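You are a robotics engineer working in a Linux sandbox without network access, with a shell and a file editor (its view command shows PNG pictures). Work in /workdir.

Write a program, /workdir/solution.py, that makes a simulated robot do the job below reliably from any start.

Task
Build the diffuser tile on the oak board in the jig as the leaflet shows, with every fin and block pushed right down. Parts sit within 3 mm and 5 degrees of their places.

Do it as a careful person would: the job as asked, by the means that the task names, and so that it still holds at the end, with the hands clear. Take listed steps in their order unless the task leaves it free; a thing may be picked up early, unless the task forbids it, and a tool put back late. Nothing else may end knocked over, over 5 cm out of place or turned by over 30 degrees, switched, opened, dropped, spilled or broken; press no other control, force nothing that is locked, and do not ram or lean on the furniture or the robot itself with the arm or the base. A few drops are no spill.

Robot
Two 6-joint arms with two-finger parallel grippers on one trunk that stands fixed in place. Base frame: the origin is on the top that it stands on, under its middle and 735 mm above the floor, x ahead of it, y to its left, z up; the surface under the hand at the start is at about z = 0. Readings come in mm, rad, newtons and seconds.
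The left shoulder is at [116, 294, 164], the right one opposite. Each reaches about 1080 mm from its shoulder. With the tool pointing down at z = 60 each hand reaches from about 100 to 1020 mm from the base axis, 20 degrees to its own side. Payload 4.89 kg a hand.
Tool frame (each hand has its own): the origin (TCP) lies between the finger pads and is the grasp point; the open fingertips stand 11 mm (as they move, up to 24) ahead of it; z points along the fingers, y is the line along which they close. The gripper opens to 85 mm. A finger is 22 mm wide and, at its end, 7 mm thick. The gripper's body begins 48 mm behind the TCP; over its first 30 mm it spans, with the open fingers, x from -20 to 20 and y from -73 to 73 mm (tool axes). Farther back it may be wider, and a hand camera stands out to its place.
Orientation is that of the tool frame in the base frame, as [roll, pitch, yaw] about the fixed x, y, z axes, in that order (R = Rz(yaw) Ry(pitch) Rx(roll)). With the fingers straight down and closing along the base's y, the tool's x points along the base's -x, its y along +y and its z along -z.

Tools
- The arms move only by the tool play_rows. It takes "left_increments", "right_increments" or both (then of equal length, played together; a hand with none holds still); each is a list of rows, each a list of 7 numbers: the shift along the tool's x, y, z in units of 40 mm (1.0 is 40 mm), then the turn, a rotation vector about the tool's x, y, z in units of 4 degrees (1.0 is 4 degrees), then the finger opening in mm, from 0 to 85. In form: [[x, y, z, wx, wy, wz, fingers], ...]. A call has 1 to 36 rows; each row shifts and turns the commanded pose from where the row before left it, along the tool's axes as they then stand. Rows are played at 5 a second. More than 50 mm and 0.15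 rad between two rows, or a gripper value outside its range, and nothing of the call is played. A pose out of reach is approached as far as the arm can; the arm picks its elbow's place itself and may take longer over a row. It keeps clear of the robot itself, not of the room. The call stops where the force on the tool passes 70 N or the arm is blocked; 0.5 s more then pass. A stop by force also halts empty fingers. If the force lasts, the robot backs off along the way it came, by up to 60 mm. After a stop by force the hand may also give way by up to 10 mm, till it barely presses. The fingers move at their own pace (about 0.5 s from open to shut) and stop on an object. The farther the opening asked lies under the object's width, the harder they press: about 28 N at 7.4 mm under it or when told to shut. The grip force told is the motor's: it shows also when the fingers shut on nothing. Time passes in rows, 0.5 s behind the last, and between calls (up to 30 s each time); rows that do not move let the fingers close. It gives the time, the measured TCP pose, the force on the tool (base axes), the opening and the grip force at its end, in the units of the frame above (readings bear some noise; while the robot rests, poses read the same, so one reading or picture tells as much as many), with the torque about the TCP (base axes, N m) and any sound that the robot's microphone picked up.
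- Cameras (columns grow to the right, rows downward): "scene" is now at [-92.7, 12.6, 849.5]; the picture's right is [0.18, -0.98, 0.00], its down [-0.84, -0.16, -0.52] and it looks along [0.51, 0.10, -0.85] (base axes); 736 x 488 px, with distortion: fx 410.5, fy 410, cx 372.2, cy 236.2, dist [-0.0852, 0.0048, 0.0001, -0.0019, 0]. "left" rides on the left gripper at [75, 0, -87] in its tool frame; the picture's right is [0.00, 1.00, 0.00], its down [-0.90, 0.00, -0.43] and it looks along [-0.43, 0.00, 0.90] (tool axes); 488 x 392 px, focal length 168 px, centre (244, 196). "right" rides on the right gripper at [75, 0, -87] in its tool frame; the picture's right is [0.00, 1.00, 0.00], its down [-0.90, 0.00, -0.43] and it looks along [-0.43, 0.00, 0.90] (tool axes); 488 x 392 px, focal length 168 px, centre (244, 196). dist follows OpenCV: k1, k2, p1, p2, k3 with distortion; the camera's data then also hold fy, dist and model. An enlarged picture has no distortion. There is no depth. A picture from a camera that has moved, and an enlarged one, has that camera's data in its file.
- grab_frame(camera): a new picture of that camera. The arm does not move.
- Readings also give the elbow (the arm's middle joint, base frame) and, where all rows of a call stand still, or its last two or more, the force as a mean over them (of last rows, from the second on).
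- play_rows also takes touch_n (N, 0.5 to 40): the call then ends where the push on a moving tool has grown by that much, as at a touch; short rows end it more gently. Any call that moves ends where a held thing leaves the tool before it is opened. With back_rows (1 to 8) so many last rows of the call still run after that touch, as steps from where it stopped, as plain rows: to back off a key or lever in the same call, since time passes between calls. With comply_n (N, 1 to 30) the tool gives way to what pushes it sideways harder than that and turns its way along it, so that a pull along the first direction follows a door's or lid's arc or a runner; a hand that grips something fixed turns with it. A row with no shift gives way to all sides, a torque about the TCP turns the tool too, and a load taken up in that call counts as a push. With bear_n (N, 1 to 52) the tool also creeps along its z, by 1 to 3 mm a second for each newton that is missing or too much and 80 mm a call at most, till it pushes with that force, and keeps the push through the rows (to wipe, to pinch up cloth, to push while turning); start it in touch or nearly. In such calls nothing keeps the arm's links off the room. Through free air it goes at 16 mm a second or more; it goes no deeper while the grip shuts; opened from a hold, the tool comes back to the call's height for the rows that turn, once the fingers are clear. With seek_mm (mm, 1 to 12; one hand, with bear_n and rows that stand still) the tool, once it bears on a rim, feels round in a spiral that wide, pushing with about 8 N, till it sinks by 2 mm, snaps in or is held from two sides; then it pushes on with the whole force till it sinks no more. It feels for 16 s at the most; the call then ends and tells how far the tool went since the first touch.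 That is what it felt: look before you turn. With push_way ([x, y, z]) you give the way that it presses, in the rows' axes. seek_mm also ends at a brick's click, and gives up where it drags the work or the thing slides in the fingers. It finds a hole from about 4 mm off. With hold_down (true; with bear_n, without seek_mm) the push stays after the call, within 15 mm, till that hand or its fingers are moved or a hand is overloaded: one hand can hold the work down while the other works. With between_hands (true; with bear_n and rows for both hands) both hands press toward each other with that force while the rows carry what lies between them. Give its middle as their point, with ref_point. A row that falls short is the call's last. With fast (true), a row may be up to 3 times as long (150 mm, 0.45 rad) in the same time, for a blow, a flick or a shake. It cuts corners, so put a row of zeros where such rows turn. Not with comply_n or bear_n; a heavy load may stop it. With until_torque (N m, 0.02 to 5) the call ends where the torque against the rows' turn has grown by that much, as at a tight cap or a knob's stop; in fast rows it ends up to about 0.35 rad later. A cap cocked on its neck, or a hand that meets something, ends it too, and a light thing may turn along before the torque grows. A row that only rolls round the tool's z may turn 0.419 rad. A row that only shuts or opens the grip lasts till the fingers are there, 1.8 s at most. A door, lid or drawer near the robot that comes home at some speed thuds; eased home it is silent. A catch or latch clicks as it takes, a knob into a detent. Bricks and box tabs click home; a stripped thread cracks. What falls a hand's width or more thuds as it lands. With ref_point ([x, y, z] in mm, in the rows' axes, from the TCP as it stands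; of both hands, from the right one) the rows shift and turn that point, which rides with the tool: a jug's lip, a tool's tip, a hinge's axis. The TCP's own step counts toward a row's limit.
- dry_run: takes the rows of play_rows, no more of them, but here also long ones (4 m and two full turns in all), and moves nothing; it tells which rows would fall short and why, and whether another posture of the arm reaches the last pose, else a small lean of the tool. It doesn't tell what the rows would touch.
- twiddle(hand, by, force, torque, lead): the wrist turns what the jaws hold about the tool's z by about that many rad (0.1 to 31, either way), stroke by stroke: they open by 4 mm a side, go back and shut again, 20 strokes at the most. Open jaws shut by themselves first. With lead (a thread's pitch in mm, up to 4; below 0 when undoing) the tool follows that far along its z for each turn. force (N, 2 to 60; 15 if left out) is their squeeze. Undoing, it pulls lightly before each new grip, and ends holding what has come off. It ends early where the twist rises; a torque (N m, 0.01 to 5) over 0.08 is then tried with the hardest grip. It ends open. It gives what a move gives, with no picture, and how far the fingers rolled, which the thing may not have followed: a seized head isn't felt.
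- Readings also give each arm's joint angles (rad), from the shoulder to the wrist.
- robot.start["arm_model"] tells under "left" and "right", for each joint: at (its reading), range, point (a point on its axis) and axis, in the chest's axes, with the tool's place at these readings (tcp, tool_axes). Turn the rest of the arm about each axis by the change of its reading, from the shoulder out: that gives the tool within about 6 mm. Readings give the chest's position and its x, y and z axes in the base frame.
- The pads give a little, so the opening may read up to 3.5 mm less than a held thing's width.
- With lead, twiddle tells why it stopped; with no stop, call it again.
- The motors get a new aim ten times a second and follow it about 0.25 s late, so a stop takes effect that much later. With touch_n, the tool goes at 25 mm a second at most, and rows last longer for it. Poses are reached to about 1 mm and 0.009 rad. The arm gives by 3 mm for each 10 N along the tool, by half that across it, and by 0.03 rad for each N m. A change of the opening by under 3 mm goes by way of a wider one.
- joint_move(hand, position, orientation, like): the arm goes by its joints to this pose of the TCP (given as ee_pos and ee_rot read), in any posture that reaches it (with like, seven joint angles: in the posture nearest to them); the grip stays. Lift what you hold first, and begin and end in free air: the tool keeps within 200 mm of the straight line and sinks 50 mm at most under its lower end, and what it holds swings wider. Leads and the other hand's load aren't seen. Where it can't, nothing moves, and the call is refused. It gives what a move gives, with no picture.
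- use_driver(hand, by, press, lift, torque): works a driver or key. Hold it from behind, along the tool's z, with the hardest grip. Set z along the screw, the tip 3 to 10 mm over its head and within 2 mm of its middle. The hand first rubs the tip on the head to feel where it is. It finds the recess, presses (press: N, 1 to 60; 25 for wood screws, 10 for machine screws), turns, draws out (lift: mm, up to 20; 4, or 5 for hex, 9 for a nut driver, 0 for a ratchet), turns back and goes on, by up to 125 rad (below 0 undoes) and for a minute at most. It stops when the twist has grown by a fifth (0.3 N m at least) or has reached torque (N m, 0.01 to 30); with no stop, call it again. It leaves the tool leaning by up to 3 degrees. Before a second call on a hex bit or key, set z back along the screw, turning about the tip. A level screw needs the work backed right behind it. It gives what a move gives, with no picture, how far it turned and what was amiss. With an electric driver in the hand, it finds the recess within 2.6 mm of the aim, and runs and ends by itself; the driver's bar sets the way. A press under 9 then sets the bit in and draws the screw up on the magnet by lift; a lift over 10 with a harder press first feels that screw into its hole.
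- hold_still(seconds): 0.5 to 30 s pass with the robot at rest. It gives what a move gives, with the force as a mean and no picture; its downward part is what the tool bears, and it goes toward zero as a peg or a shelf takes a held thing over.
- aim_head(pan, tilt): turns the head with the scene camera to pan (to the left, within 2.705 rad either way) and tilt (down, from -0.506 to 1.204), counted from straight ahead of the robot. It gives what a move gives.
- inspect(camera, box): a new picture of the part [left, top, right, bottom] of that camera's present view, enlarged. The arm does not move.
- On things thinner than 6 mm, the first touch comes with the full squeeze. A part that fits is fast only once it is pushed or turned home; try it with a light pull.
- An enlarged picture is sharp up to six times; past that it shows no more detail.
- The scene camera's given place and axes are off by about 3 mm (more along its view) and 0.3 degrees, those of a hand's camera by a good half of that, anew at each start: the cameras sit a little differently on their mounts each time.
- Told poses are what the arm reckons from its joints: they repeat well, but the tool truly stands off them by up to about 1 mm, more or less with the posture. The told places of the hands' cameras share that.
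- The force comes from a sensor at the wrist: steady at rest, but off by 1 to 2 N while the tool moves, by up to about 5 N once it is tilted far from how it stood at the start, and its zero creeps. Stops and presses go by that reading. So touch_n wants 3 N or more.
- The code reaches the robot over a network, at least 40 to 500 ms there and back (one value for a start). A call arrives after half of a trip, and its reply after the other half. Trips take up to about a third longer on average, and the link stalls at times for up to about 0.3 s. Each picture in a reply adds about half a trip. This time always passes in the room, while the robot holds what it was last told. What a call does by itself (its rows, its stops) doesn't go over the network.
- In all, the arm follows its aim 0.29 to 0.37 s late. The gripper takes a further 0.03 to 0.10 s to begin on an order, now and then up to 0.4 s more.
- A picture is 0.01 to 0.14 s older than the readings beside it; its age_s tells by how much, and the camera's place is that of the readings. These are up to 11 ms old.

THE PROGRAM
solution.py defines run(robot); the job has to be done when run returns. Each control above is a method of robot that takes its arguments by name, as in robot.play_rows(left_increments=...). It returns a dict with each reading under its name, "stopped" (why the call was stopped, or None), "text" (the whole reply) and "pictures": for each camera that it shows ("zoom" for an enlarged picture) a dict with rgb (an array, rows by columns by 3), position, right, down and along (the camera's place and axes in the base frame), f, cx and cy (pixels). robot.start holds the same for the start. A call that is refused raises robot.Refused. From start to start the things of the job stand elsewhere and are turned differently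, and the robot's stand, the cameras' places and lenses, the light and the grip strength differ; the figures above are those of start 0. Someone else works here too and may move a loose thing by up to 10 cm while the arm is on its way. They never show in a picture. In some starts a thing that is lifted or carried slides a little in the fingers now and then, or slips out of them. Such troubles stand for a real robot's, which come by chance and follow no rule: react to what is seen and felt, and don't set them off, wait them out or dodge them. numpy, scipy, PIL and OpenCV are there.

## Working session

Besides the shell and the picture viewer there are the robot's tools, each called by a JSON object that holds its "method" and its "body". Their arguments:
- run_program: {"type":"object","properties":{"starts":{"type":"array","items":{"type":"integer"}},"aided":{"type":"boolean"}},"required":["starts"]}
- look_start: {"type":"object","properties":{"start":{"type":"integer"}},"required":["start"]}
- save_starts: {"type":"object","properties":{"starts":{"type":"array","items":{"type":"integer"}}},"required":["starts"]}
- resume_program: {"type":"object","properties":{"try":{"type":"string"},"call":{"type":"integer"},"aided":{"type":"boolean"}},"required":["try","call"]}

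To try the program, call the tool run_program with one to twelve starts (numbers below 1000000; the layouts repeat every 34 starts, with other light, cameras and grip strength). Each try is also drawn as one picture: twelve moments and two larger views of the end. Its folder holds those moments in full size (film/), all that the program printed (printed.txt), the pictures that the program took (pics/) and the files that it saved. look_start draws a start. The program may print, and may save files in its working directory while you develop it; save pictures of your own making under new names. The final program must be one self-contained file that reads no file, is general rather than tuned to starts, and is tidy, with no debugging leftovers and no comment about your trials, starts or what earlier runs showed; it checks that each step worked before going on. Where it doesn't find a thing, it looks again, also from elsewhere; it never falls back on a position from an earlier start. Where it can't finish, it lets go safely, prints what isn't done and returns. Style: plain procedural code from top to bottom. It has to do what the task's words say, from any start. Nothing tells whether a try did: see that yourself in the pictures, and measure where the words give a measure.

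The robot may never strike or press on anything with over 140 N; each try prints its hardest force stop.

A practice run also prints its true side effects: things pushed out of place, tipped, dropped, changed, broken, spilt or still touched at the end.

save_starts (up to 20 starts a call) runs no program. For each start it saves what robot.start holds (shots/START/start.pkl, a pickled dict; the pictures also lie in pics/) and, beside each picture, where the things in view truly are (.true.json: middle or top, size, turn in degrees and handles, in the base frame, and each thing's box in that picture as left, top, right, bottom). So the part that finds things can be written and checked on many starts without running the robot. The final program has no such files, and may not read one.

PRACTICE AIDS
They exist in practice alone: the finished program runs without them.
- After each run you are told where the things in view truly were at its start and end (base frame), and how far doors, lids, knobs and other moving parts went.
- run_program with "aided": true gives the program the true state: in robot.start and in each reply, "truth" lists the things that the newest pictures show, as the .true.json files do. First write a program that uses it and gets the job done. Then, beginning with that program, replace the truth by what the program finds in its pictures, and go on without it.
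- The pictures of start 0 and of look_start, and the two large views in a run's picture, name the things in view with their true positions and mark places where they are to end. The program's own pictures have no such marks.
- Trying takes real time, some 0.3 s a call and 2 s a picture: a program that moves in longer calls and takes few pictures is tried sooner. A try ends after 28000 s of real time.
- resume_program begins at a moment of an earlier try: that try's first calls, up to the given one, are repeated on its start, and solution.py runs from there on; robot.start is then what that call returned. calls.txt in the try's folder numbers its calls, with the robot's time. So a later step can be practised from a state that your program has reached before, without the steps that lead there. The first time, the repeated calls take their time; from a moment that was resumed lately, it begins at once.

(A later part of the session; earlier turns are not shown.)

{"method": "run_program", "body": {"starts": [83,0,72,89,112,105,114,129], "aided": true}}

```text
start 83: the program ran to its end; ended at 935 s after 420 calls; force stops 0; side effects: none; picture: runs/015_start83/film.png
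truly, at the start (base frame, mm): birch fin middle [801.0, 254.0, 29.0], turned 178.0 degrees; walnut fin middle [415.0, 154.0, 26.0], turned -75.0 degrees; birch fin middle [800.0, 218.0, 29.0], turned 178.0 degrees; walnut fin middle [381.0, 145.0, 26.0], turned -75.0 degrees; birch fin middle [799.0, 182.0, 29.0], turned 178.0 degrees; walnut fin middle [346.0, 135.0, 26.0], turned -75.0 degrees; birch fin middle [798.0, 146.0, 29.0], turned 178.0 degrees; walnut fin middle [311.0, 126.0, 26.0], turned -75.0 degrees; medium teal block middle [243.0, 82.0, 23.0], turned -175.0 degrees; short yellow block middle [874.0, 62.0, 13.0], turned -152.0 degrees; tall red block middle [153.0, 145.0, 32.0], turned 175.0 degrees; short yellow block middle [948.0, 40.0, 13.0], turned -168.0 degrees; tall red block middle [240.0, -4.0, 32.0], turned -75.0 degrees; medium teal block middle [139.0, 21.0, 23.0], turned -173.0 degrees; tall red block middle [1026.0, 26.0, 32.0], turned 136.0 degrees; medium teal block middle [350.0, 270.0, 23.0], turned 177.0 degrees
truly, at the end (base frame, mm): birch fin middle [580.0, 146.0, 35.0], turned 180.0 degrees; walnut fin middle [651.0, 75.0, 38.0], turned -90.0 degrees; birch fin middle [580.0, 98.0, 35.0], turned 180.0 degrees; walnut fin middle [603.0, 75.0, 38.0], turned -90.0 degrees; birch fin middle [580.0, 51.0, 35.0], turned -180.0 degrees; walnut fin middle [557.0, 75.0, 38.0], turned -90.0 degrees; birch fin middle [580.0, 4.0, 35.0], turned 180.0 degrees; walnut fin middle [509.0, 75.0, 38.0], turned -90.0 degrees; medium teal block middle [533.0, 75.0, 41.0], turned 180.0 degrees; short yellow block middle [580.0, 27.0, 31.0], turned 180.0 degrees; tall red block middle [580.0, 74.0, 50.0], turned -180.0 degrees; short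 yellow block middle [534.0, 123.0, 31.0], turned 180.0 degrees; tall red block middle [532.0, 28.0, 50.0], turned -90.0 degrees; medium teal block middle [580.0, 122.0, 41.0], turned 90.0 degrees; tall red block middle [626.0, 122.0, 50.0], turned 90.0 degrees; medium teal block middle [627.0, 27.0, 41.0], turned 180.0 degrees
birch fin 2: the birch part slipped out of the fingers
walnut fin 4: the walnut part slipped out of the fingers
teal block of the front row: the teal part slipped out of the fingers
The tile is built.
calls 420 pics 47 [416  929.3]

start 0: the program ran to its end; ended at 819 s after 372 calls; force stops 0; side effects: none; picture: runs/015_start0/film.png
truly, at the start (base frame, mm): birch fin middle [771.0, 176.0, 29.0], turned 154.0 degrees; walnut fin middle [388.0, 212.0, 26.0], turned -83.0 degrees; birch fin middle [755.0, 144.0, 29.0], turned 154.0 degrees; walnut fin middle [352.0, 208.0, 26.0], turned -83.0 degrees; birch fin middle [739.0, 111.0, 29.0], turned 154.0 degrees; walnut fin middle [317.0, 204.0, 26.0], turned -83.0 degrees; birch fin middle [723.0, 79.0, 29.0], turned 154.0 degrees; walnut fin middle [281.0, 199.0, 26.0], turned -83.0 degrees; medium teal block middle [221.0, 59.0, 23.0], turned -174.0 degrees; short yellow block middle [839.0, 258.0, 13.0], turned 172.0 degrees; tall red block middle [93.0, 92.0, 32.0], turned 149.0 degrees; short yellow block middle [940.0, 16.0, 13.0], turned 172.0 degrees; tall red block middle [301.0, 37.0, 32.0], turned 171.0 degrees; medium teal block middle [140.0, -23.0, 23.0], turned -171.0 degrees; tall red block middle [908.0, 93.0, 32.0], turned -148.0 degrees; medium teal block middle [202.0, 150.0, 23.0], turned 144.0 degrees
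truly, at the end (base frame, mm): birch fin middle [530.0, 145.0, 35.0], turned -180.0 degrees; walnut fin middle [601.0, 75.0, 38.0], turned -90.0 degrees; birch fin middle [530.0, 98.0, 35.0], turned -180.0 degrees; walnut fin middle [553.0, 75.0, 38.0], turned -90.0 degrees; birch fin middle [530.0, 4.0, 35.0], turned 0.0 degrees; walnut fin middle [507.0, 75.0, 38.0], turned -90.0 degrees; birch fin middle [530.0, 51.0, 35.0], turned -180.0 degrees; walnut fin middle [460.0, 74.0, 38.0], turned -90.0 degrees; medium teal block middle [577.0, 28.0, 41.0], turned -180.0 degrees; short yellow block middle [530.0, 28.0, 31.0], turned -180.0 degrees; tall red block middle [530.0, 74.0, 50.0], turned -180.0 degrees; short yellow block middle [483.0, 122.0, 31.0], turned 91.0 degrees; tall red block middle [483.0, 27.0, 50.0], turned -180.0 degrees; medium teal block middle [530.0, 122.0, 41.0], turned -180.0 degrees; tall red block middle [577.0, 121.0, 50.0], turned 180.0 degrees; medium teal block middle [484.0, 74.0, 41.0], turned -180.0 degrees
walnut fin 4: the walnut part slipped out of the fingers
The tile is built.
calls 372 pics 40 [368  813.1]

start 72: the program ran to its end; ended at 78 s after 31 calls; force stops 0; side effects: none; picture: runs/015_start72/film.png
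truly, at the start (base frame, mm): walnut fin middle [314.0, -122.0, 26.0], turned -10.0 degrees; walnut fin middle [307.0, -158.0, 26.0], turned -10.0 degrees; birch fin middle [267.0, 254.0, 29.0], turned -82.0 degrees; walnut fin middle [301.0, -193.0, 26.0], turned -10.0 degrees; birch fin middle [303.0, 259.0, 29.0], turned -82.0 degrees; walnut fin middle [295.0, -229.0, 26.0], turned -10.0 degrees; medium teal block middle [304.0, -324.0, 23.0], turned -83.0 degrees; short yellow block middle [293.0, 421.0, 13.0], turned -74.0 degrees; tall red block middle [289.0, -394.0, 32.0], turned -62.0 degrees; short yellow block middle [378.0, 407.0, 13.0], turned -105.0 degrees; tall red block middle [377.0, -315.0, 32.0], turned -71.0 degrees; medium teal block middle [366.0, -394.0, 23.0], turned -79.0 degrees; tall red block middle [303.0, 499.0, 32.0], turned 20.0 degrees; medium teal block middle [158.0, -295.0, 23.0], turned -103.0 degrees; leaflet middle [566.0, -300.0, 133.0], turned 90.0 degrees; leaflet middle [580.0, 245.0, 133.0], turned -77.0 degrees
truly, at the end (base frame, mm): birch fin middle [196.0, 245.0, 29.0], turned -82.0 degrees; walnut fin middle [314.0, -122.0, 26.0], turned -10.0 degrees; birch fin middle [231.0, 249.0, 29.0], turned -82.0 degrees; walnut fin middle [307.0, -158.0, 26.0], turned -10.0 degrees; birch fin middle [267.0, 254.0, 29.0], turned -82.0 degrees; walnut fin middle [301.0, -193.0, 26.0], turned -10.0 degrees; birch fin middle [303.0, 259.0, 29.0], turned -82.0 degrees; walnut fin middle [295.0, -229.0, 26.0], turned -10.0 degrees; medium teal block middle [304.0, -324.0, 23.0], turned -83.0 degrees; short yellow block middle [293.0, 421.0, 13.0], turned -74.0 degrees; tall red block middle [289.0, -394.0, 32.0], turned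 -62.0 degrees; short yellow block middle [378.0, 407.0, 13.0], turned -105.0 degrees; tall red block middle [377.0, -315.0, 32.0], turned -71.0 degrees; medium teal block middle [366.0, -394.0, 23.0], turned -79.0 degrees; tall red block middle [303.0, 499.0, 32.0], turned 20.0 degrees; medium teal block middle [158.0, -295.0, 23.0], turned -103.0 degrees
Stopped: no free way. Not done: birch fin 1, birch fin 2, birch fin 3, birch fin 4, walnut fin 1, walnut fin 2, walnut fin 3, walnut fin 4, yellow block of the back row, teal block of the back row, red block of the back row, yellow block of the middle row, teal block of the middle row, red block of the middle row, yellow block of the front row, teal block of the front row, red block of the front row.
calls 31 pics 11 [ 29   75.9]

start 89: the program ran to its end; ended at 1463 s after 576 calls; force stops 0; side effects: none; picture: runs/015_start89/film.png
truly, at the start (base frame, mm): birch fin middle [185.0, 351.0, 29.0], turned -95.0 degrees; walnut fin middle [233.0, -29.0, 26.0], turned -8.0 degrees; birch fin middle [220.0, 347.0, 29.0], turned -95.0 degrees; walnut fin middle [228.0, -64.0, 26.0], turned -8.0 degrees; birch fin middle [256.0, 344.0, 29.0], turned -95.0 degrees; walnut fin middle [223.0, -100.0, 26.0], turned -8.0 degrees; birch fin middle [292.0, 341.0, 29.0], turned -95.0 degrees; walnut fin middle [218.0, -136.0, 26.0], turned -8.0 degrees; medium teal block middle [297.0, -228.0, 23.0], turned -71.0 degrees; short yellow block middle [322.0, 469.0, 13.0], turned -60.0 degrees; tall red block middle [308.0, -322.0, 32.0], turned -101.0 degrees; short yellow block middle [413.0, 508.0, 13.0], turned -90.0 degrees; tall red block middle [373.0, -157.0, 32.0], turned -92.0 degrees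; medium teal block middle [397.0, -286.0, 23.0], turned -59.0 degrees; tall red block middle [376.0, 397.0, 32.0], turned -86.0 degrees; medium teal block middle [184.0, -209.0, 23.0], turned -91.0 degrees
truly, at the end (base frame, mm): birch fin middle [185.0, 351.0, 29.0], turned -95.0 degrees; walnut fin middle [444.0, 128.0, 8.0], turned -89.0 degrees; birch fin middle [220.0, 347.0, 29.0], turned -95.0 degrees; walnut fin middle [403.0, 130.0, 32.0], turned -90.0 degrees; birch fin middle [256.0, 344.0, 29.0], turned -95.0 degrees; walnut fin middle [369.0, 12.0, 33.0], turned -90.0 degrees; birch fin middle [292.0, 341.0, 29.0], turned -95.0 degrees; walnut fin middle [384.0, 131.0, 38.0], turned 91.0 degrees; short yellow block middle [322.0, 469.0, 13.0], turned -60.0 degrees; short yellow block middle [413.0, 508.0, 13.0], turned -90.0 degrees; tall red block middle [373.0, -157.0, 32.0], turned -92.0 degrees; tall red block middle [376.0, 397.0, 32.0], turned -86.0 degrees; medium teal block middle [184.0, -209.0, 23.0], turned -91.0 degrees; short yellow block middle [230.0, -325.0, 13.0], turned -54.0 degrees; fin stand middle [238.0, 346.0, 8.0], turned -95.0 degrees; grooved oak board middle [326.0, 130.0, 9.0], turned -90.0 degrees
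birch fin 1: the birch fin 1 is not right down
birch fin 1: the fingers did not close on the birch part
birch fin 1: the fingers did not close on the birch part
birch fin 1: the fingers did not close on the birch part
birch fin 1: the fingers did not close on the birch part
birch fin 1: the birch fin 1 is not right down
birch fin 1: the birch fin 1 is not right down
birch fin 1: the birch fin 1 is not right down
Stopped: gave up on the birch fin 1. Not done: birch fin 1, birch fin 2, birch fin 3, birch fin 4, walnut fin 1, walnut fin 2, walnut fin 3, walnut fin 4, yellow block of the back row, teal block of the back row, red block of the back row, yellow block of the middle row, teal block of the middle row, red block of the middle row, yellow block of the front row, teal block of the front row, red block of the front row.
calls 576 pics 160 [574 1460.3]

start 112: the program ran to its end; ended at 987 s after 424 calls; force stops 0; side effects: none; picture: runs/015_start112/film.png
truly, at the start (base frame, mm): birch fin middle [225.0, -292.0, 29.0], turned -18.0 degrees; walnut fin middle [635.0, -213.0, 26.0], turned 90.0 degrees; birch fin middle [236.0, -258.0, 29.0], turned -18.0 degrees; walnut fin middle [671.0, -213.0, 26.0], turned 90.0 degrees; birch fin middle [247.0, -224.0, 29.0], turned -18.0 degrees; walnut fin middle [707.0, -213.0, 26.0], turned 90.0 degrees; birch fin middle [259.0, -190.0, 29.0], turned -18.0 degrees; walnut fin middle [743.0, -213.0, 26.0], turned 90.0 degrees; medium teal block middle [845.0, -195.0, 23.0], turned -106.0 degrees; short yellow block middle [67.0, -284.0, 13.0], turned 20.0 degrees; tall red block middle [926.0, -226.0, 32.0], turned 31.0 degrees; short yellow block middle [44.0, -103.0, 13.0], turned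 -1.0 degrees; tall red block middle [792.0, -86.0, 32.0], turned 53.0 degrees; medium teal block middle [926.0, -136.0, 23.0], turned -22.0 degrees; tall red block middle [87.0, -192.0, 32.0], turned -34.0 degrees; medium teal block middle [725.0, -351.0, 23.0], turned 16.0 degrees
truly, at the end (base frame, mm): birch fin middle [470.0, -246.0, 35.0], turned 0.0 degrees; walnut fin middle [399.0, -175.0, 38.0], turned 90.0 degrees; birch fin middle [470.0, -198.0, 35.0], turned 0.0 degrees; walnut fin middle [447.0, -175.0, 38.0], turned 90.0 degrees; birch fin middle [470.0, -151.0, 35.0], turned 0.0 degrees; walnut fin middle [494.0, -175.0, 38.0], turned 90.0 degrees; birch fin middle [470.0, -104.0, 35.0], turned 0.0 degrees; walnut fin middle [541.0, -175.0, 38.0], turned 90.0 degrees; medium teal block middle [517.0, -175.0, 41.0], turned -89.0 degrees; short yellow block middle [518.0, -222.0, 31.0], turned 0.0 degrees; tall red block middle [423.0, -222.0, 50.0], turned 0.0 degrees; short yellow block middle [423.0, -175.0, 31.0], turned 0.0 degrees; tall red block middle [470.0, -175.0, 50.0], turned 90.0 degrees; medium teal block middle [470.0, -221.0, 41.0], turned 90.0 degrees; tall red block middle [517.0, -127.0, 50.0], turned 90.0 degrees; medium teal block middle [423.0, -128.0, 41.0], turned 0.0 degrees
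teal block of the back row: the fingers did not close on the teal part
The tile is built.
calls 424 pics 54 [419  980.0]

start 105: the program ran to its end; ended at 810 s after 363 calls; force stops 0; side effects: none; picture: runs/015_start105/film.png
truly, at the start (base frame, mm): birch fin middle [273.0, 284.0, 29.0], turned -110.0 degrees; walnut fin middle [258.0, -127.0, 26.0], turned 19.0 degrees; birch fin middle [307.0, 272.0, 29.0], turned -110.0 degrees; walnut fin middle [270.0, -161.0, 26.0], turned 19.0 degrees; birch fin middle [341.0, 260.0, 29.0], turned -110.0 degrees; walnut fin middle [281.0, -195.0, 26.0], turned 19.0 degrees; birch fin middle [375.0, 248.0, 29.0], turned -110.0 degrees; walnut fin middle [293.0, -229.0, 26.0], turned 19.0 degrees; medium teal block middle [306.0, -310.0, 23.0], turned -68.0 degrees; tall red block middle [265.0, -418.0, 32.0], turned -32.0 degrees; short yellow block middle [292.0, 447.0, 13.0], turned -75.0 degrees; tall red block middle [431.0, -237.0, 32.0], turned -85.0 degrees; medium teal block middle [384.0, -359.0, 23.0], turned -102.0 degrees; tall red block middle [214.0, 468.0, 32.0], turned -163.0 degrees; leaflet middle [581.0, 292.0, 133.0], turned -81.0 degrees; leaflet middle [566.0, -300.0, 133.0], turned 90.0 degrees
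truly, at the end (base frame, mm): birch fin middle [255.0, 30.0, 35.0], turned -90.0 degrees; walnut fin middle [325.0, 100.0, 38.0], turned 0.0 degrees; birch fin middle [302.0, 30.0, 35.0], turned -90.0 degrees; walnut fin middle [325.0, 53.0, 38.0], turned 0.0 degrees; birch fin middle [349.0, 30.0, 35.0], turned -90.0 degrees; walnut fin middle [325.0, 6.0, 38.0], turned 0.0 degrees; birch fin middle [396.0, 30.0, 35.0], turned -90.0 degrees; walnut fin middle [325.0, -41.0, 38.0], turned 0.0 degrees; medium teal block middle [372.0, 77.0, 41.0], turned 0.0 degrees; short yellow block middle [325.0, 77.0, 31.0], turned -90.0 degrees; tall red block middle [326.0, 30.0, 50.0], turned 0.0 degrees; short yellow block middle [278.0, -18.0, 31.0], turned -91.0 degrees; tall red block middle [372.0, -17.0, 50.0], turned -90.0 degrees; medium teal block middle [278.0, 30.0, 41.0], turned -90.0 degrees; tall red block middle [278.0, 76.0, 50.0], turned -180.0 degrees; medium teal block middle [326.0, -17.0, 41.0], turned 0.0 degrees
The tile is built.
calls 363 pics 35 [359  804.3]

start 114: the program ran to its end; ended at 792 s after 403 calls; force stops 0; side effects: none; picture: runs/015_start114/film.png
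truly, at the start (base frame, mm): birch fin middle [738.0, 106.0, 29.0], turned -170.0 degrees; walnut fin middle [387.0, 84.0, 26.0], turned -96.0 degrees; birch fin middle [744.0, 70.0, 29.0], turned -170.0 degrees; walnut fin middle [351.0, 88.0, 26.0], turned -96.0 degrees; birch fin middle [751.0, 35.0, 29.0], turned -170.0 degrees; walnut fin middle [316.0, 92.0, 26.0], turned -96.0 degrees; birch fin middle [757.0, 0.0, 29.0], turned -170.0 degrees; walnut fin middle [280.0, 96.0, 26.0], turned -96.0 degrees; medium teal block middle [174.0, 100.0, 23.0], turned 72.0 degrees; short yellow block middle [942.0, 135.0, 13.0], turned 158.0 degrees; tall red block middle [82.0, 170.0, 32.0], turned -177.0 degrees; short yellow block middle [911.0, -50.0, 13.0], turned -149.0 degrees; tall red block middle [216.0, 19.0, 32.0], turned 179.0 degrees; medium teal block middle [89.0, 46.0, 23.0], turned -163.0 degrees; tall red block middle [812.0, 194.0, 32.0], turned 150.0 degrees; medium teal block middle [309.0, 249.0, 23.0], turned -163.0 degrees
truly, at the end (base frame, mm): birch fin middle [530.0, 4.0, 35.0], turned 180.0 degrees; walnut fin middle [601.0, 75.0, 38.0], turned -90.0 degrees; birch fin middle [530.0, 51.0, 35.0], turned -180.0 degrees; walnut fin middle [553.0, 75.0, 38.0], turned -90.0 degrees; birch fin middle [530.0, 98.0, 35.0], turned 0.0 degrees; walnut fin middle [506.0, 75.0, 38.0], turned -90.0 degrees; birch fin middle [530.0, 145.0, 35.0], turned 180.0 degrees; walnut fin middle [459.0, 75.0, 38.0], turned -90.0 degrees; medium teal block middle [483.0, 75.0, 41.0], turned 90.0 degrees; short yellow block middle [576.0, 75.0, 31.0], turned 90.0 degrees; tall red block middle [577.0, 121.0, 50.0], turned 180.0 degrees; short yellow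 block middle [483.0, 122.0, 31.0], turned -180.0 degrees; tall red block middle [530.0, 75.0, 50.0], turned -180.0 degrees; medium teal block middle [530.0, 122.0, 41.0], turned -89.0 degrees; tall red block middle [483.0, 28.0, 50.0], turned 90.0 degrees; medium teal block middle [577.0, 27.0, 41.0], turned -180.0 degrees
birch fin 3: the birch part slipped out of the fingers
The tile is built.
calls 403 pics 42 [399  787.7]

start 129: the program ran to its end; ended at 816 s after 407 calls; force stops 0; side effects: none; picture: runs/015_start129/film.png
truly, at the start (base frame, mm): birch fin middle [774.0, 197.0, 29.0], turned -167.0 degrees; walnut fin middle [371.0, 165.0, 26.0], turned -96.0 degrees; birch fin middle [782.0, 162.0, 29.0], turned -167.0 degrees; walnut fin middle [335.0, 169.0, 26.0], turned -96.0 degrees; birch fin middle [790.0, 127.0, 29.0], turned -167.0 degrees; walnut fin middle [300.0, 173.0, 26.0], turned -96.0 degrees; birch fin middle [798.0, 92.0, 29.0], turned -167.0 degrees; walnut fin middle [264.0, 176.0, 26.0], turned -96.0 degrees; short yellow block middle [933.0, 154.0, 13.0], turned -173.0 degrees; tall red block middle [98.0, 196.0, 32.0], turned 175.0 degrees; short yellow block middle [934.0, -70.0, 13.0], turned 175.0 degrees; tall red block middle [273.0, -3.0, 32.0], turned -146.0 degrees; tall red block middle [1045.0, -37.0, 32.0], turned -56.0 degrees; short yellow block middle [192.0, 333.0, 13.0], turned 98.0 degrees; leaflet middle [667.0, -170.0, 133.0], turned -177.0 degrees; burnt tweeter middle [470.0, -350.0, 16.0], turned 0.0 degrees
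truly, at the end (base frame, mm): birch fin middle [530.0, 145.0, 35.0], turned -180.0 degrees; walnut fin middle [554.0, 75.0, 38.0], turned -90.0 degrees; birch fin middle [530.0, 98.0, 35.0], turned -180.0 degrees; walnut fin middle [601.0, 75.0, 38.0], turned -90.0 degrees; birch fin middle [530.0, 4.0, 35.0], turned -180.0 degrees; walnut fin middle [507.0, 75.0, 38.0], turned -90.0 degrees; birch fin middle [530.0, 51.0, 35.0], turned -180.0 degrees; walnut fin middle [460.0, 75.0, 38.0], turned -90.0 degrees; medium teal block middle [483.0, 75.0, 41.0], turned -90.0 degrees; tall red block middle [530.0, 75.0, 50.0], turned 90.0 degrees; short yellow block middle [483.0, 122.0, 31.0], turned 180.0 degrees; tall red block middle [483.0, 28.0, 50.0], turned -180.0 degrees; medium teal block middle [530.0, 121.0, 41.0], turned -90.0 degrees; tall red block middle [578.0, 122.0, 50.0], turned -90.0 degrees; medium teal block middle [577.0, 28.0, 41.0], turned 180.0 degrees; short yellow block middle [578.0, 75.0, 31.0], turned 90.0 degrees
yellow block of the middle row: the fingers did not close on the yellow part
The tile is built.
calls 407 pics 49 [403  811.0]
```

```bash
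cd /workdir; cat runs/015_start72/log.txt | cut -c1-330; grep -v " play \|push" runs/015_start89/log.txt | cut -c1-260 | head -24; for s in 83 0 114 112 129; do echo == $s; grep -v " play \|push" runs/015_start$s/log.txt | grep -A6 "SETBACK\|NOT SEEN" | cut -c1-200 | head -50; done
```

```text
[ 28   61.0] survey board (326.5,30.5,0.0,-89.8) leaf ['(579.2,242.0,0.0,-76.9)', '(568.4,-298.0,0.0,89.0)'] b(302.9,258.0,6.0,97.0) w(314.1,-120.6,6.0,169.5) y(377.8,407.6,0.0,71.1) y(292.4,423.4,0.0,19.7) y(199.0,-449.0,0.0,23.6) t(301.5,-321.8,0.0,95.9) t(365.6,-396.0,0.0,10.8) t(156.4,-294.4,0.0,1.9) r(301.2,501.2,0.0,25.1) 
[ 29   75.9] SETBACK in travel no free way [('left', '(231.9,-212.0,434.4,-0.8)', 85.3)]
[ 27   65.5] survey board (326.1,131.8,0.0,-89.8) leaf ['(572.0,383.6,0.0,-93.3)', '(566.0,-206.8,0.0,89.9)'] b(235.0,-28.7,6.0,172.1) w(294.8,339.9,6.0,84.7) y(231.4,-326.9,0.0,39.3) y(323.1,469.1,0.0,26.9) y(413.3,510.0,0.0,1.6) t(183.8,-212.1,0.0,-2.5) t(39
[ 39  111.8] calibrate right True board (325.0,129.4,-0.5,-89.9) mount [ 75.9  -0.9 -90.1]
[ 41  113.8] look_closely #15 r b(233.3,-29.1,6.0,171.7) err[ -22.7 -373.1   -0. ] 87
[ 45  122.5] grasp r birch [167.   6.  46.] (233.3,-29.1,55.9,-8.3) tilt 0 open 28.0 gap 6 w 6.0 
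[ 55  140.0] SETBACK in press_home the birch fin 1 is not right down [('right', '(395.5,129.6,130.0,-89.9)', 0.0)]
[ 63  150.5] fit_part #18 birch score 0.35 mid [396.8 130.4  37.6] yaw -90 tilt 178 TRUE ([292.0, 341.0, 29.0], -95.0, 0)
[ 70  180.0] drag birch to [441.8 130.4  37.6] TRUE {'name': 'birch fin', 'centre': [292.0, 341.0, 29.0], 'size': [167.0, 6.0, 46.0], 'yaw': -95.0, 'tilt': 0, 'foot_top_z': [6.0, 52.0]}
[ 77  196.4] fit_part #21 birch score 0.38 mid [404.2 130.   30.8] yaw -90 tilt 156 TRUE ([292.0, 341.0, 29.0], -95.0, 0)
[ 83  221.5] drag birch to [449.2 130.   30.8] TRUE {'name': 'birch fin', 'centre': [292.0, 341.0, 29.0], 'size': [167.0, 6.0, 46.0], 'yaw': -95.0, 'tilt': 0, 'foot_top_z': [6.0, 52.0]}
[ 92  241.0] fit_part #24 birch score 0.40 mid [411.4 130.   18.9] yaw -89 tilt 83 TRUE ([292.0, 341.0, 29.0], -95.0, 0)
[ 97  262.2] SETBACK in grasp the fingers did not close on the birch part [('right', '(413.8,83.4,29.9,-88.6)', 40.3)]
[107  277.7] fit_part #27 birch score 0.46 mid [411.9 131.7  18. ] yaw 91 tilt 70 TRUE ([292.0, 341.0, 29.0], -95.0, 0)
[113  303.6] SETBACK in grasp the fingers did not close on the birch part [('left', '(416.4,84.8,27.8,91.2)', 38.9)]
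[124  327.3] fit_part #30 birch score 0.50 mid [414.2 130.5  18.1] yaw -89 tilt 79 TRUE ([292.0, 341.0, 29.0], -95.0, 0)
[131  354.6] SETBACK in grasp the fingers did not close on the birch part [('left', '(417.0,83.5,28.2,-89.0)', 40.1)]
[140  375.3] fit_part #33 birch score 0.45 mid [414.1 130.9  18. ] yaw -90 tilt 69 TRUE ([292.0, 341.0, 29.0], -95.0, 0)
[149  404.2] SETBACK in grasp the fingers did not close on the birch part [('left', '(420.8,130.5,34.9,89.9)', 6.0)]
[160  426.7] fit_part #36 birch score 0.57 mid [443.1 127.6   6.6] yaw 90 tilt 68 TRUE ([292.0, 341.0, 29.0], -95.0, 0)
[160  426.7] drag birch to [443.1 127.6   6.6] TRUE {'name': 'birch fin', 'centre': [292.0, 341.0, 29.0], 'size': [167.0, 6.0, 46.0], 'yaw': -95.0, 'tilt': 0, 'foot_top_z': [6.0, 52.0]}
[166  440.7] fit_part #39 birch score 0.56 mid [441.3 127.7   8.3] yaw -90 tilt 71 TRUE ([292.0, 341.0, 29.0], -95.0, 0)
[169  451.5] look_closely #40 r b(228.1,-65.0,6.0,171.7) err[ -27.9 -409.    -0. ] 87
[173  460.9] grasp r birch [167.   6.  46.] (228.1,-65.0,55.9,-8.3) tilt 0 open 28.0 gap 6 w 6.0 
[182  477.5] SETBACK in press_home the birch fin 1 is not right down [('right', '(395.5,129.6,130.0,-89.8)', 0.0)]
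[190  488.0] fit_part #43 birch score 0.35 mid [396.  129.9  38.9] yaw -90 tilt 178 TRUE ([292.0, 341.0, 29.0], -95.0, 0)
== 83
== 0
== 114
== 112
[141  332.6] look_closely #24 r NOT SEEN walnut(669.0,-210.0,6.0,90.7){'name': 'walnut fin', 'centre': [671.0, -213.0, 26.0], 'size': [167.0, 6.0, 40.0], 'yaw': 90.0, 'tilt': 0, 'foot_top_z': [6.0, 46
[150  350.2] fit_part #27 walnut score 0.37 mid [ 671.5 -212.8   27. ] yaw -90 tilt 1 TRUE ([671.0, -213.0, 26.0], 90.0, 0)
[153  366.9] look_closely #28 r w(671.4,-213.0,6.0,-89.8) err[0.4 0.  0. ] 0
[157  376.7] grasp r walnut [167.   6.  40.] (671.4,-213.0,49.9,90.2) tilt 0 open 28.0 gap 5 w 5.9 
[165  393.7] press_home walnut fin 2 done
[168  397.4] look_closely #29 r w(707.2,-213.0,6.0,-89.8) err[ 0.2 -0.  -0. ] 0
[173  408.4] grasp r walnut [167.   6.  40.] (707.2,-213.0,49.9,90.2) tilt 0 open 28.0 gap 5 w 5.9 
--
[183  427.7] look_closely #30 r NOT SEEN walnut(741.0,-209.2,6.0,90.7){'name': 'walnut fin', 'centre': [744.0, -213.0, 26.0], 'size': [167.0, 6.0, 40.0], 'yaw': 90.0, 'tilt': 0, 'foot_top_z': [6.0, 46
[192  444.1] fit_part #33 walnut score 0.38 mid [ 744.5 -213.3   27.1] yaw -90 tilt 2 TRUE ([744.0, -213.0, 26.0], 90.0, 0)
[195  461.0] look_closely #34 r NOT SEEN walnut(744.5,-213.3,6.0,-90.0){'name': 'walnut fin', 'centre': [744.0, -213.0, 26.0], 'size': [167.0, 6.0, 40.0], 'yaw': 90.0, 'tilt': 0, 'foot_top_z': [6.0, 4
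[205  485.4] fit_part #37 walnut score 0.40 mid [ 745.5 -213.3   25.3] yaw -90 tilt 4 TRUE ([744.0, -213.0, 26.0], 90.0, 0)
[211  509.6] grasp r walnut [167.   6.  40.] (743.6,-167.2,51.0,-89.5) tilt 4 open 28.0 gap 5 w 5.9 RELAY
[216  522.5] set_down r (517.8,-379.1,43.9,-174.0)
[218  524.1] look_closely #38 r w(473.0,-382.8,0.0,6.2) err[-0.   0.2  0. ] 0
[222  533.1] grasp r walnut [167.   6.  40.] (473.0,-382.8,43.9,-173.8) tilt 0 open 28.0 gap 19 w 5.9 
[231  552.2] press_home walnut fin 4 done
--
[253  595.9] SETBACK in grasp the fingers did not close on the teal part [('right', '(724.2,-349.9,53.5,-73.5)', 0.0)]
[262  611.4] fit_part #43 teal score 0.81 mid [ 656.8 -354.3   23. ] yaw -163 tilt 1 TRUE ([657.0, -354.0, 23.0], 17.0, 0)
[264  618.3] look_closely #44 r t(657.9,-354.2,0.0,18.4) err[ 0.9 -0.2 -0. ] 1
[268  627.6] grasp r teal [40. 40. 46.] (657.9,-354.2,53.5,108.4) tilt 0 open 62.0 gap 34 w 40.0 
[278  647.3] press_home teal block of the back row done
[282  661.7] look_closely #45 l r(87.5,-190.9,0.0,56.6) err[ 0.5  1.1 -0. ] 1
[286  671.0] grasp l red [40. 40. 64.] (87.5,-190.9,71.5,146.6) tilt 0 open 62.0 gap 40 w 40.0 
== 129
[104  213.4] look_closely #19 l NOT SEEN walnut(375.1,166.2,6.0,84.2){'name': 'walnut fin', 'centre': [371.0, 165.0, 26.0], 'size': [167.0, 6.0, 40.0], 'yaw': -96.0, 'tilt': 0, 'foot_top_z': [6.0, 46.
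[112  224.2] fit_part #22 walnut score 0.37 mid [371.1 165.3  25.7] yaw -96 tilt 1 TRUE ([371.0, 165.0, 26.0], -96.0, 0)
[114  233.6] look_closely #23 l w(299.0,172.8,6.0,84.2) err[-1.  -0.2  0. ] 0
[116  234.9] look_closely #24 l w(335.1,169.0,6.0,84.2) err[0.1 0.  0. ] 0
[120  243.7] grasp l walnut [167.   6.  40.] (335.1,169.0,49.9,-95.8) tilt 0 open 28.0 gap 5 w 5.9 
[128  259.5] press_home walnut fin 1 done
[131  266.4] look_closely #25 l w(370.8,165.1,6.0,-95.8) err[-0.2  0.1  0. ] 0
--
[255  515.3] SETBACK in grasp the fingers did not close on the yellow part [('left', '(474.4,283.3,33.5,-172.8)', 0.0)]
[266  529.1] fit_part #36 yellow score 0.95 mid [558.8 239.3  13.7] yaw -170 tilt 3 TRUE ([530.0, 28.0, 31.0], 180.0, 0)
[272  543.0] fit_part #39 yellow score 0.94 mid [558.6 239.1  14. ] yaw -82 tilt 2 TRUE ([530.0, 28.0, 31.0], 180.0, 0)
[275  550.2] look_closely #40 l y(559.2,239.8,0.0,7.9) err[ 29.2 211.8 -18. ] 8
[280  559.2] grasp l yellow [40. 40. 26.] (559.2,239.8,33.5,97.9) tilt 0 open 62.0 gap 14 w 40.0 
[288  574.6] press_home yellow block of the middle row done
[291  578.7] look_closely #41 l t(190.6,77.2,0.0,26.3) err[-0.4  1.2 -0. ] -2
```

```bash
cd /workdir; ls; wc -l src/*.py w/dev.py; cat src/00_head.py src/10_arm.py src/20_motion.py
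```

```text
pics
runs
shots
solution.py
src
start0
w
   85 src/00_head.py
  118 src/10_arm.py
  133 src/20_motion.py
  215 src/30_vision.py
  190 src/40_survey.py
  210 src/45_locate.py
  451 src/50_job.py
   84 w/dev.py
 1486 total
"""Builds the diffuser tile: birch fins, walnut fins, then the blocks row by row from the back.

Lengths are in mm and angles in rad. A pose is a 4 x 4 matrix, in the base frame unless it is said otherwise.
The board's own x runs along its grooves to the right, and its y to the back, as the leaflet shows it.
"""
import itertools
from types import SimpleNamespace as Record

import cv2
import numpy as np
from scipy.optimize import least_squares
from scipy.spatial.transform import Rotation

ROWS = {"back": ("teal", "yellow", "red"), "middle": ("yellow", "red", "teal"), "front": ("red", "teal", "yellow")}
SIZE = {"birch": (167, 6, 46), "walnut": (167, 6, 40), "yellow": (40, 40, 26), "teal": (40, 40, 46), "red": (40, 40, 64)}
FINS, BLOCKS = ("birch", "walnut"), ("yellow", "teal", "red")
PITCH, BOARD_TOP, LATTICE_TOP, GROOVE_DEPTH = 47, 18, 58, 6
RACK_PITCH, RACK_FLOOR = 36, 6
# The room: a door stands just beyond the table's left end, at this x of the board; elsewhere an elbow may overhang it.
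DOOR, TABLE_BEHIND, ROOM_BEHIND = -672, 190, 340


class Setback(Exception):
    """A step did not work."""


# ---------------------------------------------------------------- geometry

DOWN = np.diag([-1.0, 1.0, -1.0, 1.0])


def shift(x, y, z):
    pose = np.eye(4)
    pose[:3, 3] = x, y, z
    return pose


def turn(x, y, z):
    pose = np.eye(4)
    pose[:3, :3] = Rotation.from_rotvec([x, y, z]).as_matrix()
    return pose


def raised(pose, by):
    return shift(0, 0, by) @ pose


def spot(x, y, z, yaw):
    return shift(x, y, z) @ turn(0, 0, yaw)


def inverse(pose):
    return np.linalg.inv(pose)


def carry(pose, points):
    return points @ pose[:3, :3].T + pose[:3, 3]


def twist(pose):
    return Rotation.from_matrix(pose[:3, :3]).as_rotvec()


def yaw_of(pose):
    return np.arctan2(pose[1, 0], pose[0, 0])


def distance(a, b):
    return np.linalg.norm(a[:2, 3] - b[:2, 3])


def between(a, b, share):
    step = inverse(a) @ b
    return a @ shift(*share * step[:3, 3]) @ turn(*share * twist(step))


def grid(*axes):
    return np.stack(np.meshgrid(*axes, indexing="ij"), -1).reshape(-1, len(axes)).astype(float)


def box(length, width, height):
    """The corners of a box whose origin is the middle of its underside."""
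    return grid([-length / 2, length / 2], [-width / 2, width / 2], [0, height])


# ---------------------------------------------------------------- the arms and the room they need
# A posture is (heading, reach, height, pitch, lean, roll): the wrist's place in the arm's plane and its three angles.

SIDE = {"left": 1, "right": -1}
OTHER = {"left": "right", "right": "left"}
UPPER_ARM, FOREARM, WRIST_LINK, WRIST_OFFSET, HAND = 425, 392, 100, 134, 242
AMPLE = 50
LEAFLET = np.array([[x, y, z] for x in (-210, 210) for y, z in ((-97, 0), (54, 265), (97, 0))], float)
WAYS = np.vstack([np.delete(grid(*[(-1, 0, 1)] * 3), 13, 0), grid((-1, 0, 1), [-0.87], [0.495]), [[0, 0.987, 0.16]]])
WAYS /= np.linalg.norm(WAYS, axis=1, keepdims=True)
POST = np.vstack([grid([0], [0], (10, 35), [52]), grid([0], [0], [70], [32]),
                  grid(np.linspace(-115, 56, 12), (-16, 16), [100], [19]),
                  np.linspace((-10, 0, 125, 27), (-145, 0, 720, 27), 24), [(-135, 0, 780, 70), (-100, 0, 850, 75)]])


def shoulder(hand):
    return np.array([60.0, 420.0 * SIDE[hand], 164.0])


def fingertip(opening):
    """How far the fingertips stand ahead of the TCP."""
    return np.interp(opening, (0, 28, 40, 60, 85), (24, 23.7, 22.5, 19, 11))


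def posture_of(hand, tool):
    x, y, z = tool[:3, 3] - HAND * tool[:3, 2] - shoulder(hand)
    reach = np.sqrt(max(x * x + y * y - WRIST_OFFSET ** 2, 1))
    heading = (np.arctan2(y, x) + SIDE[hand] * np.arctan2(WRIST_OFFSET, reach) + np.pi) % (2 * np.pi) - np.pi
    angles = Rotation.from_matrix((turn(0, 0, -heading) @ tool @ DOWN)[:3, :3]).as_euler("YXZ")
    return np.array([heading, reach, z, *angles])


def skeleton(hand, postures):
    """For many postures: points along the arm, the tool's poses, and the angle that the tightest joint has to spare."""
    heading, reach, height, pitch, lean, roll = postures.T
    out, rise = reach - WRIST_LINK * np.cos(pitch), height + WRIST_LINK * np.sin(pitch)
    elbow = np.arccos(np.clip((out ** 2 + rise ** 2 - UPPER_ARM ** 2 - FOREARM ** 2) / (2 * UPPER_ARM * FOREARM), -1, 1))
    lift = np.arctan2(out, rise) - np.arctan2(FOREARM * np.sin(elbow), UPPER_ARM + FOREARM * np.cos(elbow))
    joints = np.stack([heading, lift, elbow, lift + elbow - pitch, lean, roll], 1)
    spare = np.minimum(joints - (-2.9, -1.6, 0.22, -1.1, -1.1, -3.04), (2.9, 1.9, 2.72, 4.7, 1.1, 3.04) - joints).min(1)
    plane = Rotation.from_rotvec(np.outer(heading, (0, 0, 1)))
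    knee = UPPER_ARM * np.sin(lift), UPPER_ARM * np.cos(lift)
    stations = [(0, 0, 0), (0, 0, 142), (*knee, 138), (*knee, 7), (out, rise, 7), (out, rise, WRIST_OFFSET),
                (reach, height, WRIST_OFFSET)]
    points = [shoulder(hand) + plane.apply(np.stack(np.broadcast_arrays(d, -SIDE[hand] * n, z, heading)[:3], 1))
              for d, z, n in stations]
    tools = np.tile(np.eye(4), (len(postures), 1, 1))
    tools[:, :3, :3] = (plane * Rotation.from_euler("YXZ", postures[:, 3:])).as_matrix() @ DOWN[:3, :3]
    tools[:, :3, 3] = points[-1] + HAND * tools[:, :3, 2]
    return points, tools, spare


def hand_balls(opening, load):
    """Balls (x, y, z, radius) in the tool's frame that fill the hand and what it holds."""
    tip, side = fingertip(opening), opening / 2
    balls = [grid((-7, 0, 7), (-side - 4, side + 4), (tip - 4, tip - 12), [5]),
             grid((-6, 6), (-side - 5, side + 5), (tip - 22, tip - 32), [7]),
             grid([0], (-side - 12, side + 12), [tip - 52], [18]), grid([0], (-50, 50), [-66], [24]),
             grid([0], [0], (-88, -125, -165, -205), [42]), [(80, 0, -98, 30)]]
    if load:
        length, width, height = SIZE[load.part.kind]
        points = grid(np.linspace(-length / 2, length / 2, 7), (-width / 2, width / 2), (0, height))
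        balls.append(np.c_[carry(load.pose, points), np.full(len(points), 2)])
    return np.vstack(balls)


def arm_balls(hand, postures, opening, load=None):
    """Centres and radii of balls that fill the arm; the first TRUNK_BALLS are its shoulder and upper arm."""
    points, tools, spare = skeleton(hand, postures)
    links = ((2, 64), (8, 54), (3, 60), (8, 44), (3, 48), (2, 48))
    centres = [a + (b - a) * (k + 1) / count for a, b, (count, _) in zip(points, points[1:], links) for k in range(count)]
    radii = [radius for count, radius in links for _ in range(count)]
    held = hand_balls(opening, load)
    carried = np.einsum("nij,mj->nmi", tools[:, :3, :3], held[:, :3]) + tools[:, None, :3, 3]
    return np.concatenate([np.stack(centres, 1), carried], 1), np.r_[radii, held[:, 3]], spare


TRUNK_BALLS, LINK_BALLS = 10, 26


def pedestal(hand):
    return grid(*shoulder(hand)[:2, None], (20, 65, 115, 164), [72])


def standing_balls(job, hand):
    centres, radii, _ = arm_balls(hand, posture_of(hand, job.aim[hand])[None], job.opening[hand])
    return np.c_[centres[0], radii]


def ball_gaps(centres, radii, others, other_radii):
    apart = np.linalg.norm(centres[:, :, None] - others[..., None, :, :], axis=-1)
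    return (apart - radii[:, None] - other_radii).min((1, 2))


def clearance(job, hand, postures, opening, load=None, skip=None, alone=False):
    """The least gap around the arm in each posture, up to AMPLE; with alone, the other arm is left out."""
    centres, radii, spare = arm_balls(hand, postures, opening, load)
    gaps = np.minimum(np.minimum(centres[..., 2], centres[..., 0] + job.room_behind) - radii, AMPLE)
    all_radii = np.broadcast_to(radii, gaps.shape)
    for thing in job.fixtures + job.parts:
        if thing is not skip and not (load and thing is load.part):
            local = carry(inverse(thing.pose), centres)
            near = (np.abs(local) < np.abs(thing.corners).max(0) + radii[:, None] + AMPLE).all(-1)
            outside = (local[near] @ WAYS.T - (thing.corners @ WAYS.T).max(0)).max(1)
            gaps[near] = np.minimum(gaps[near], outside - all_radii[near])
    robot = [POST, pedestal(OTHER[hand]) + (0, 0, 0, 22)] + ([] if alone else [standing_balls(job, OTHER[hand]) + (0, 0, 0, 15)])
    robot, own = np.vstack(robot), pedestal(hand)
    hand_part = centres[:, LINK_BALLS - 2:], radii[LINK_BALLS - 2:]
    return np.min([gaps.min(1), 250 * spare, ball_gaps(centres, radii, robot[:, :3], robot[:, 3]),
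                   ball_gaps(*hand_part, own[:, :3], own[:, 3] + 10),
                   ball_gaps(*hand_part, centres[:, :TRUNK_BALLS], radii[:TRUNK_BALLS] + 10)], 0)


def room_for(job, hand, tools, opening, **options):
    """The least gap over these poses of the tool, once the other arm has made way."""
    return clearance(job, hand, np.array([posture_of(hand, tool) for tool in tools]), opening, alone=True, **options).min()


# ---------------------------------------------------------------- moving

def tool_pose(reading, hand):
    pose = shift(*reading[hand + "_ee_pos"])
    pose[:3, :3] = Rotation.from_euler("xyz", reading[hand + "_ee_rot"]).as_matrix()
    return pose


def play(job, hand, tools, **options):
    """Plays the poses as rows. Returns whether a touch ended them; any other stop is a setback, as is a lost load."""
    for first in range(0, len(tools), 36):
        batch = [job.aim[hand], *tools[first:first + 36]]
        steps = [inverse(a) @ b for a, b in zip(batch, batch[1:])]
        rows = [np.r_[step[:3, 3] / 40, np.degrees(twist(step)) / 4, job.opening[hand]].tolist() for step in steps]
        job.reading = job.robot.play_rows(**{hand + "_increments": rows}, **options)
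        reached, stopped, load = tool_pose(job.reading, hand), job.reading["stopped"], job.load[hand]
        astray = np.linalg.norm(reached[:3, 3] - batch[-1][:3, 3]) > 12
        job.aim[hand] = reached if stopped or astray or "bear_n" in options else batch[-1]
        if load and job.reading[hand + "_width"] < load.size[1] - 4:
            load.part.pose, load.part.lost, job.load[hand] = reached @ load.pose, True, None
            raise Setback(f"the {load.part.kind} part slipped out of the fingers")
        if stopped and ("as much as was asked" in stopped or "seek_mm" in options):
            return True
        if stopped:
            raise Setback(stopped)
    return False


def straight(job, hand, goal, stride=30, **options):
    step = inverse(job.aim[hand]) @ goal
    count = int(max(np.linalg.norm(step[:3, 3]) / stride, np.linalg.norm(twist(step)) / 0.12)) + 1
    return play(job, hand, [between(job.aim[hand], goal, (k + 1) / count) for k in range(count)], **options)


def set_fingers(job, hand, opening):
    if opening != job.opening[hand]:
        job.opening[hand] = opening
        play(job, hand, [job.aim[hand]] * 3)


def settle(job, hand, goal):
    """Goes the last short way to a pose in free air, and corrects the aim by what the arm reports."""
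    for _ in range(3):
        if not np.allclose(job.aim[hand], goal, atol=1e-4):
            straight(job, hand, goal)
        reached = tool_pose(job.reading, hand)
        job.aim[hand] = between(goal, reached, 0.7)
        if np.abs(reached - goal)[:3, 3].max() < 0.8 and np.linalg.norm(twist(inverse(goal) @ reached)) < 0.012:
            return


def leg(a, b, stride):
    """Postures from a to b, so close that no part of the hand goes much over stride from one to the next."""
    swing, reach, height, pitch, lean, roll = b - a
    travel = np.linalg.norm([swing * (max(a[1], b[1]) + WRIST_OFFSET), reach, height]) + HAND * np.hypot(pitch, lean)
    count = int(max(travel, 320 * (abs(swing + roll) + np.hypot(pitch, lean))) / stride) + 1
    return a + (b - a) * np.arange(1, count + 1)[:, None] / count


def stopovers(start, goal):
    """Postures to try on the way: above both ends at growing heights, then others at random."""
    for rise, end in itertools.product((0, 30, 70, 130, 220), (start, goal)):
        yield np.r_[end[:2], max(min(start[2], 400), min(goal[2], 400)) + rise, end[3:]]
    chance = np.random.default_rng(0)
    for attempt in range(900):
        share = np.clip(chance.uniform(-0.4, 1.4, 6), 0, 1)
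        spread = np.array([0.5, 150, 150, 0.15, 0.15, 0.5]) * min(0.2 + attempt / 200, 1.3)
        yield start + (goal - start) * share + chance.normal(0, spread) + (0, 0, 50, 0, 0, 0)


def route(job, hand, goal):
    """Poses that lead the hand to a posture without touching anything, or None."""
    def gaps(*postures):
        return clearance(job, hand, np.vstack(postures), job.opening[hand], job.load[hand])

    def free(a, b):
        found = gaps(a, leg(a, b, 15))
        along = np.arange(len(found)) / 2
        return (found >= np.minimum(np.minimum(found[0] + along, found[-1] + along[::-1]) - 2, 10)).all()

    def poses(stops):
        return list(skeleton(hand, np.vstack([np.vstack([leg(a, b, 42), b]) for a, b in zip(stops, stops[1:])]))[1])

    start = posture_of(hand, job.aim[hand])
    if gaps(goal)[0] <= 0:
        return None
    if free(start, goal):
        return poses([start, goal])
    sides = [[start]], [[goal]]
    for stop in stopovers(start, goal):
        if gaps(stop)[0] > 10:
            joined = []
            for ways in sides:
                nearest = sorted(ways, key=lambda way: 12 * len(way) + len(leg(way[-1], stop, 42)))[:3]
                way = next((way for way in nearest if free(way[-1], stop)), None)
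                if way:
                    ways.append(way + [stop])
                    joined.append(ways[-1])
            if len(joined) == 2:
                return poses(joined[0] + joined[1][-2::-1])
    return None


def make_way(job, hand, postures):
    """Stands the other arm upright, facing so that this one has room for these postures."""
    other = OTHER[hand]
    centres, radii, _ = arm_balls(hand, postures, 85)
    now = posture_of(other, job.aim[other])

    def gap(posture):
        balls, sizes, _ = arm_balls(other, posture[None], 85)
        return min(ball_gaps(centres, radii, balls[0], sizes).min(), 70)

    if now[2] > 650 and gap(now) >= 70:
        return
    stands = [np.array([now[0] + swing, reach, 716, 0, 0, 0]) for swing in np.arange(-12, 13) / 4 for reach in (170, 280)]
    for stand in sorted(stands, key=lambda s: 10 * abs(s[0] - now[0]) + s[1] / 100 - gap(s)):
        if clearance(job, other, leg(np.r_[now[0], stand[1:]], stand, 20), 85, alone=True).min() > 5:
            tools = route(job, other, stand)
            if tools is not None:
                play(job, other, tools)
                return


def travel(job, hand, goal):
    """Takes the hand through free air to a pose."""
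    tools = route(job, hand, posture_of(hand, goal))
    if tools is None:
        raise Setback("no free way")
    play(job, hand, tools)
    settle(job, hand, goal)
```

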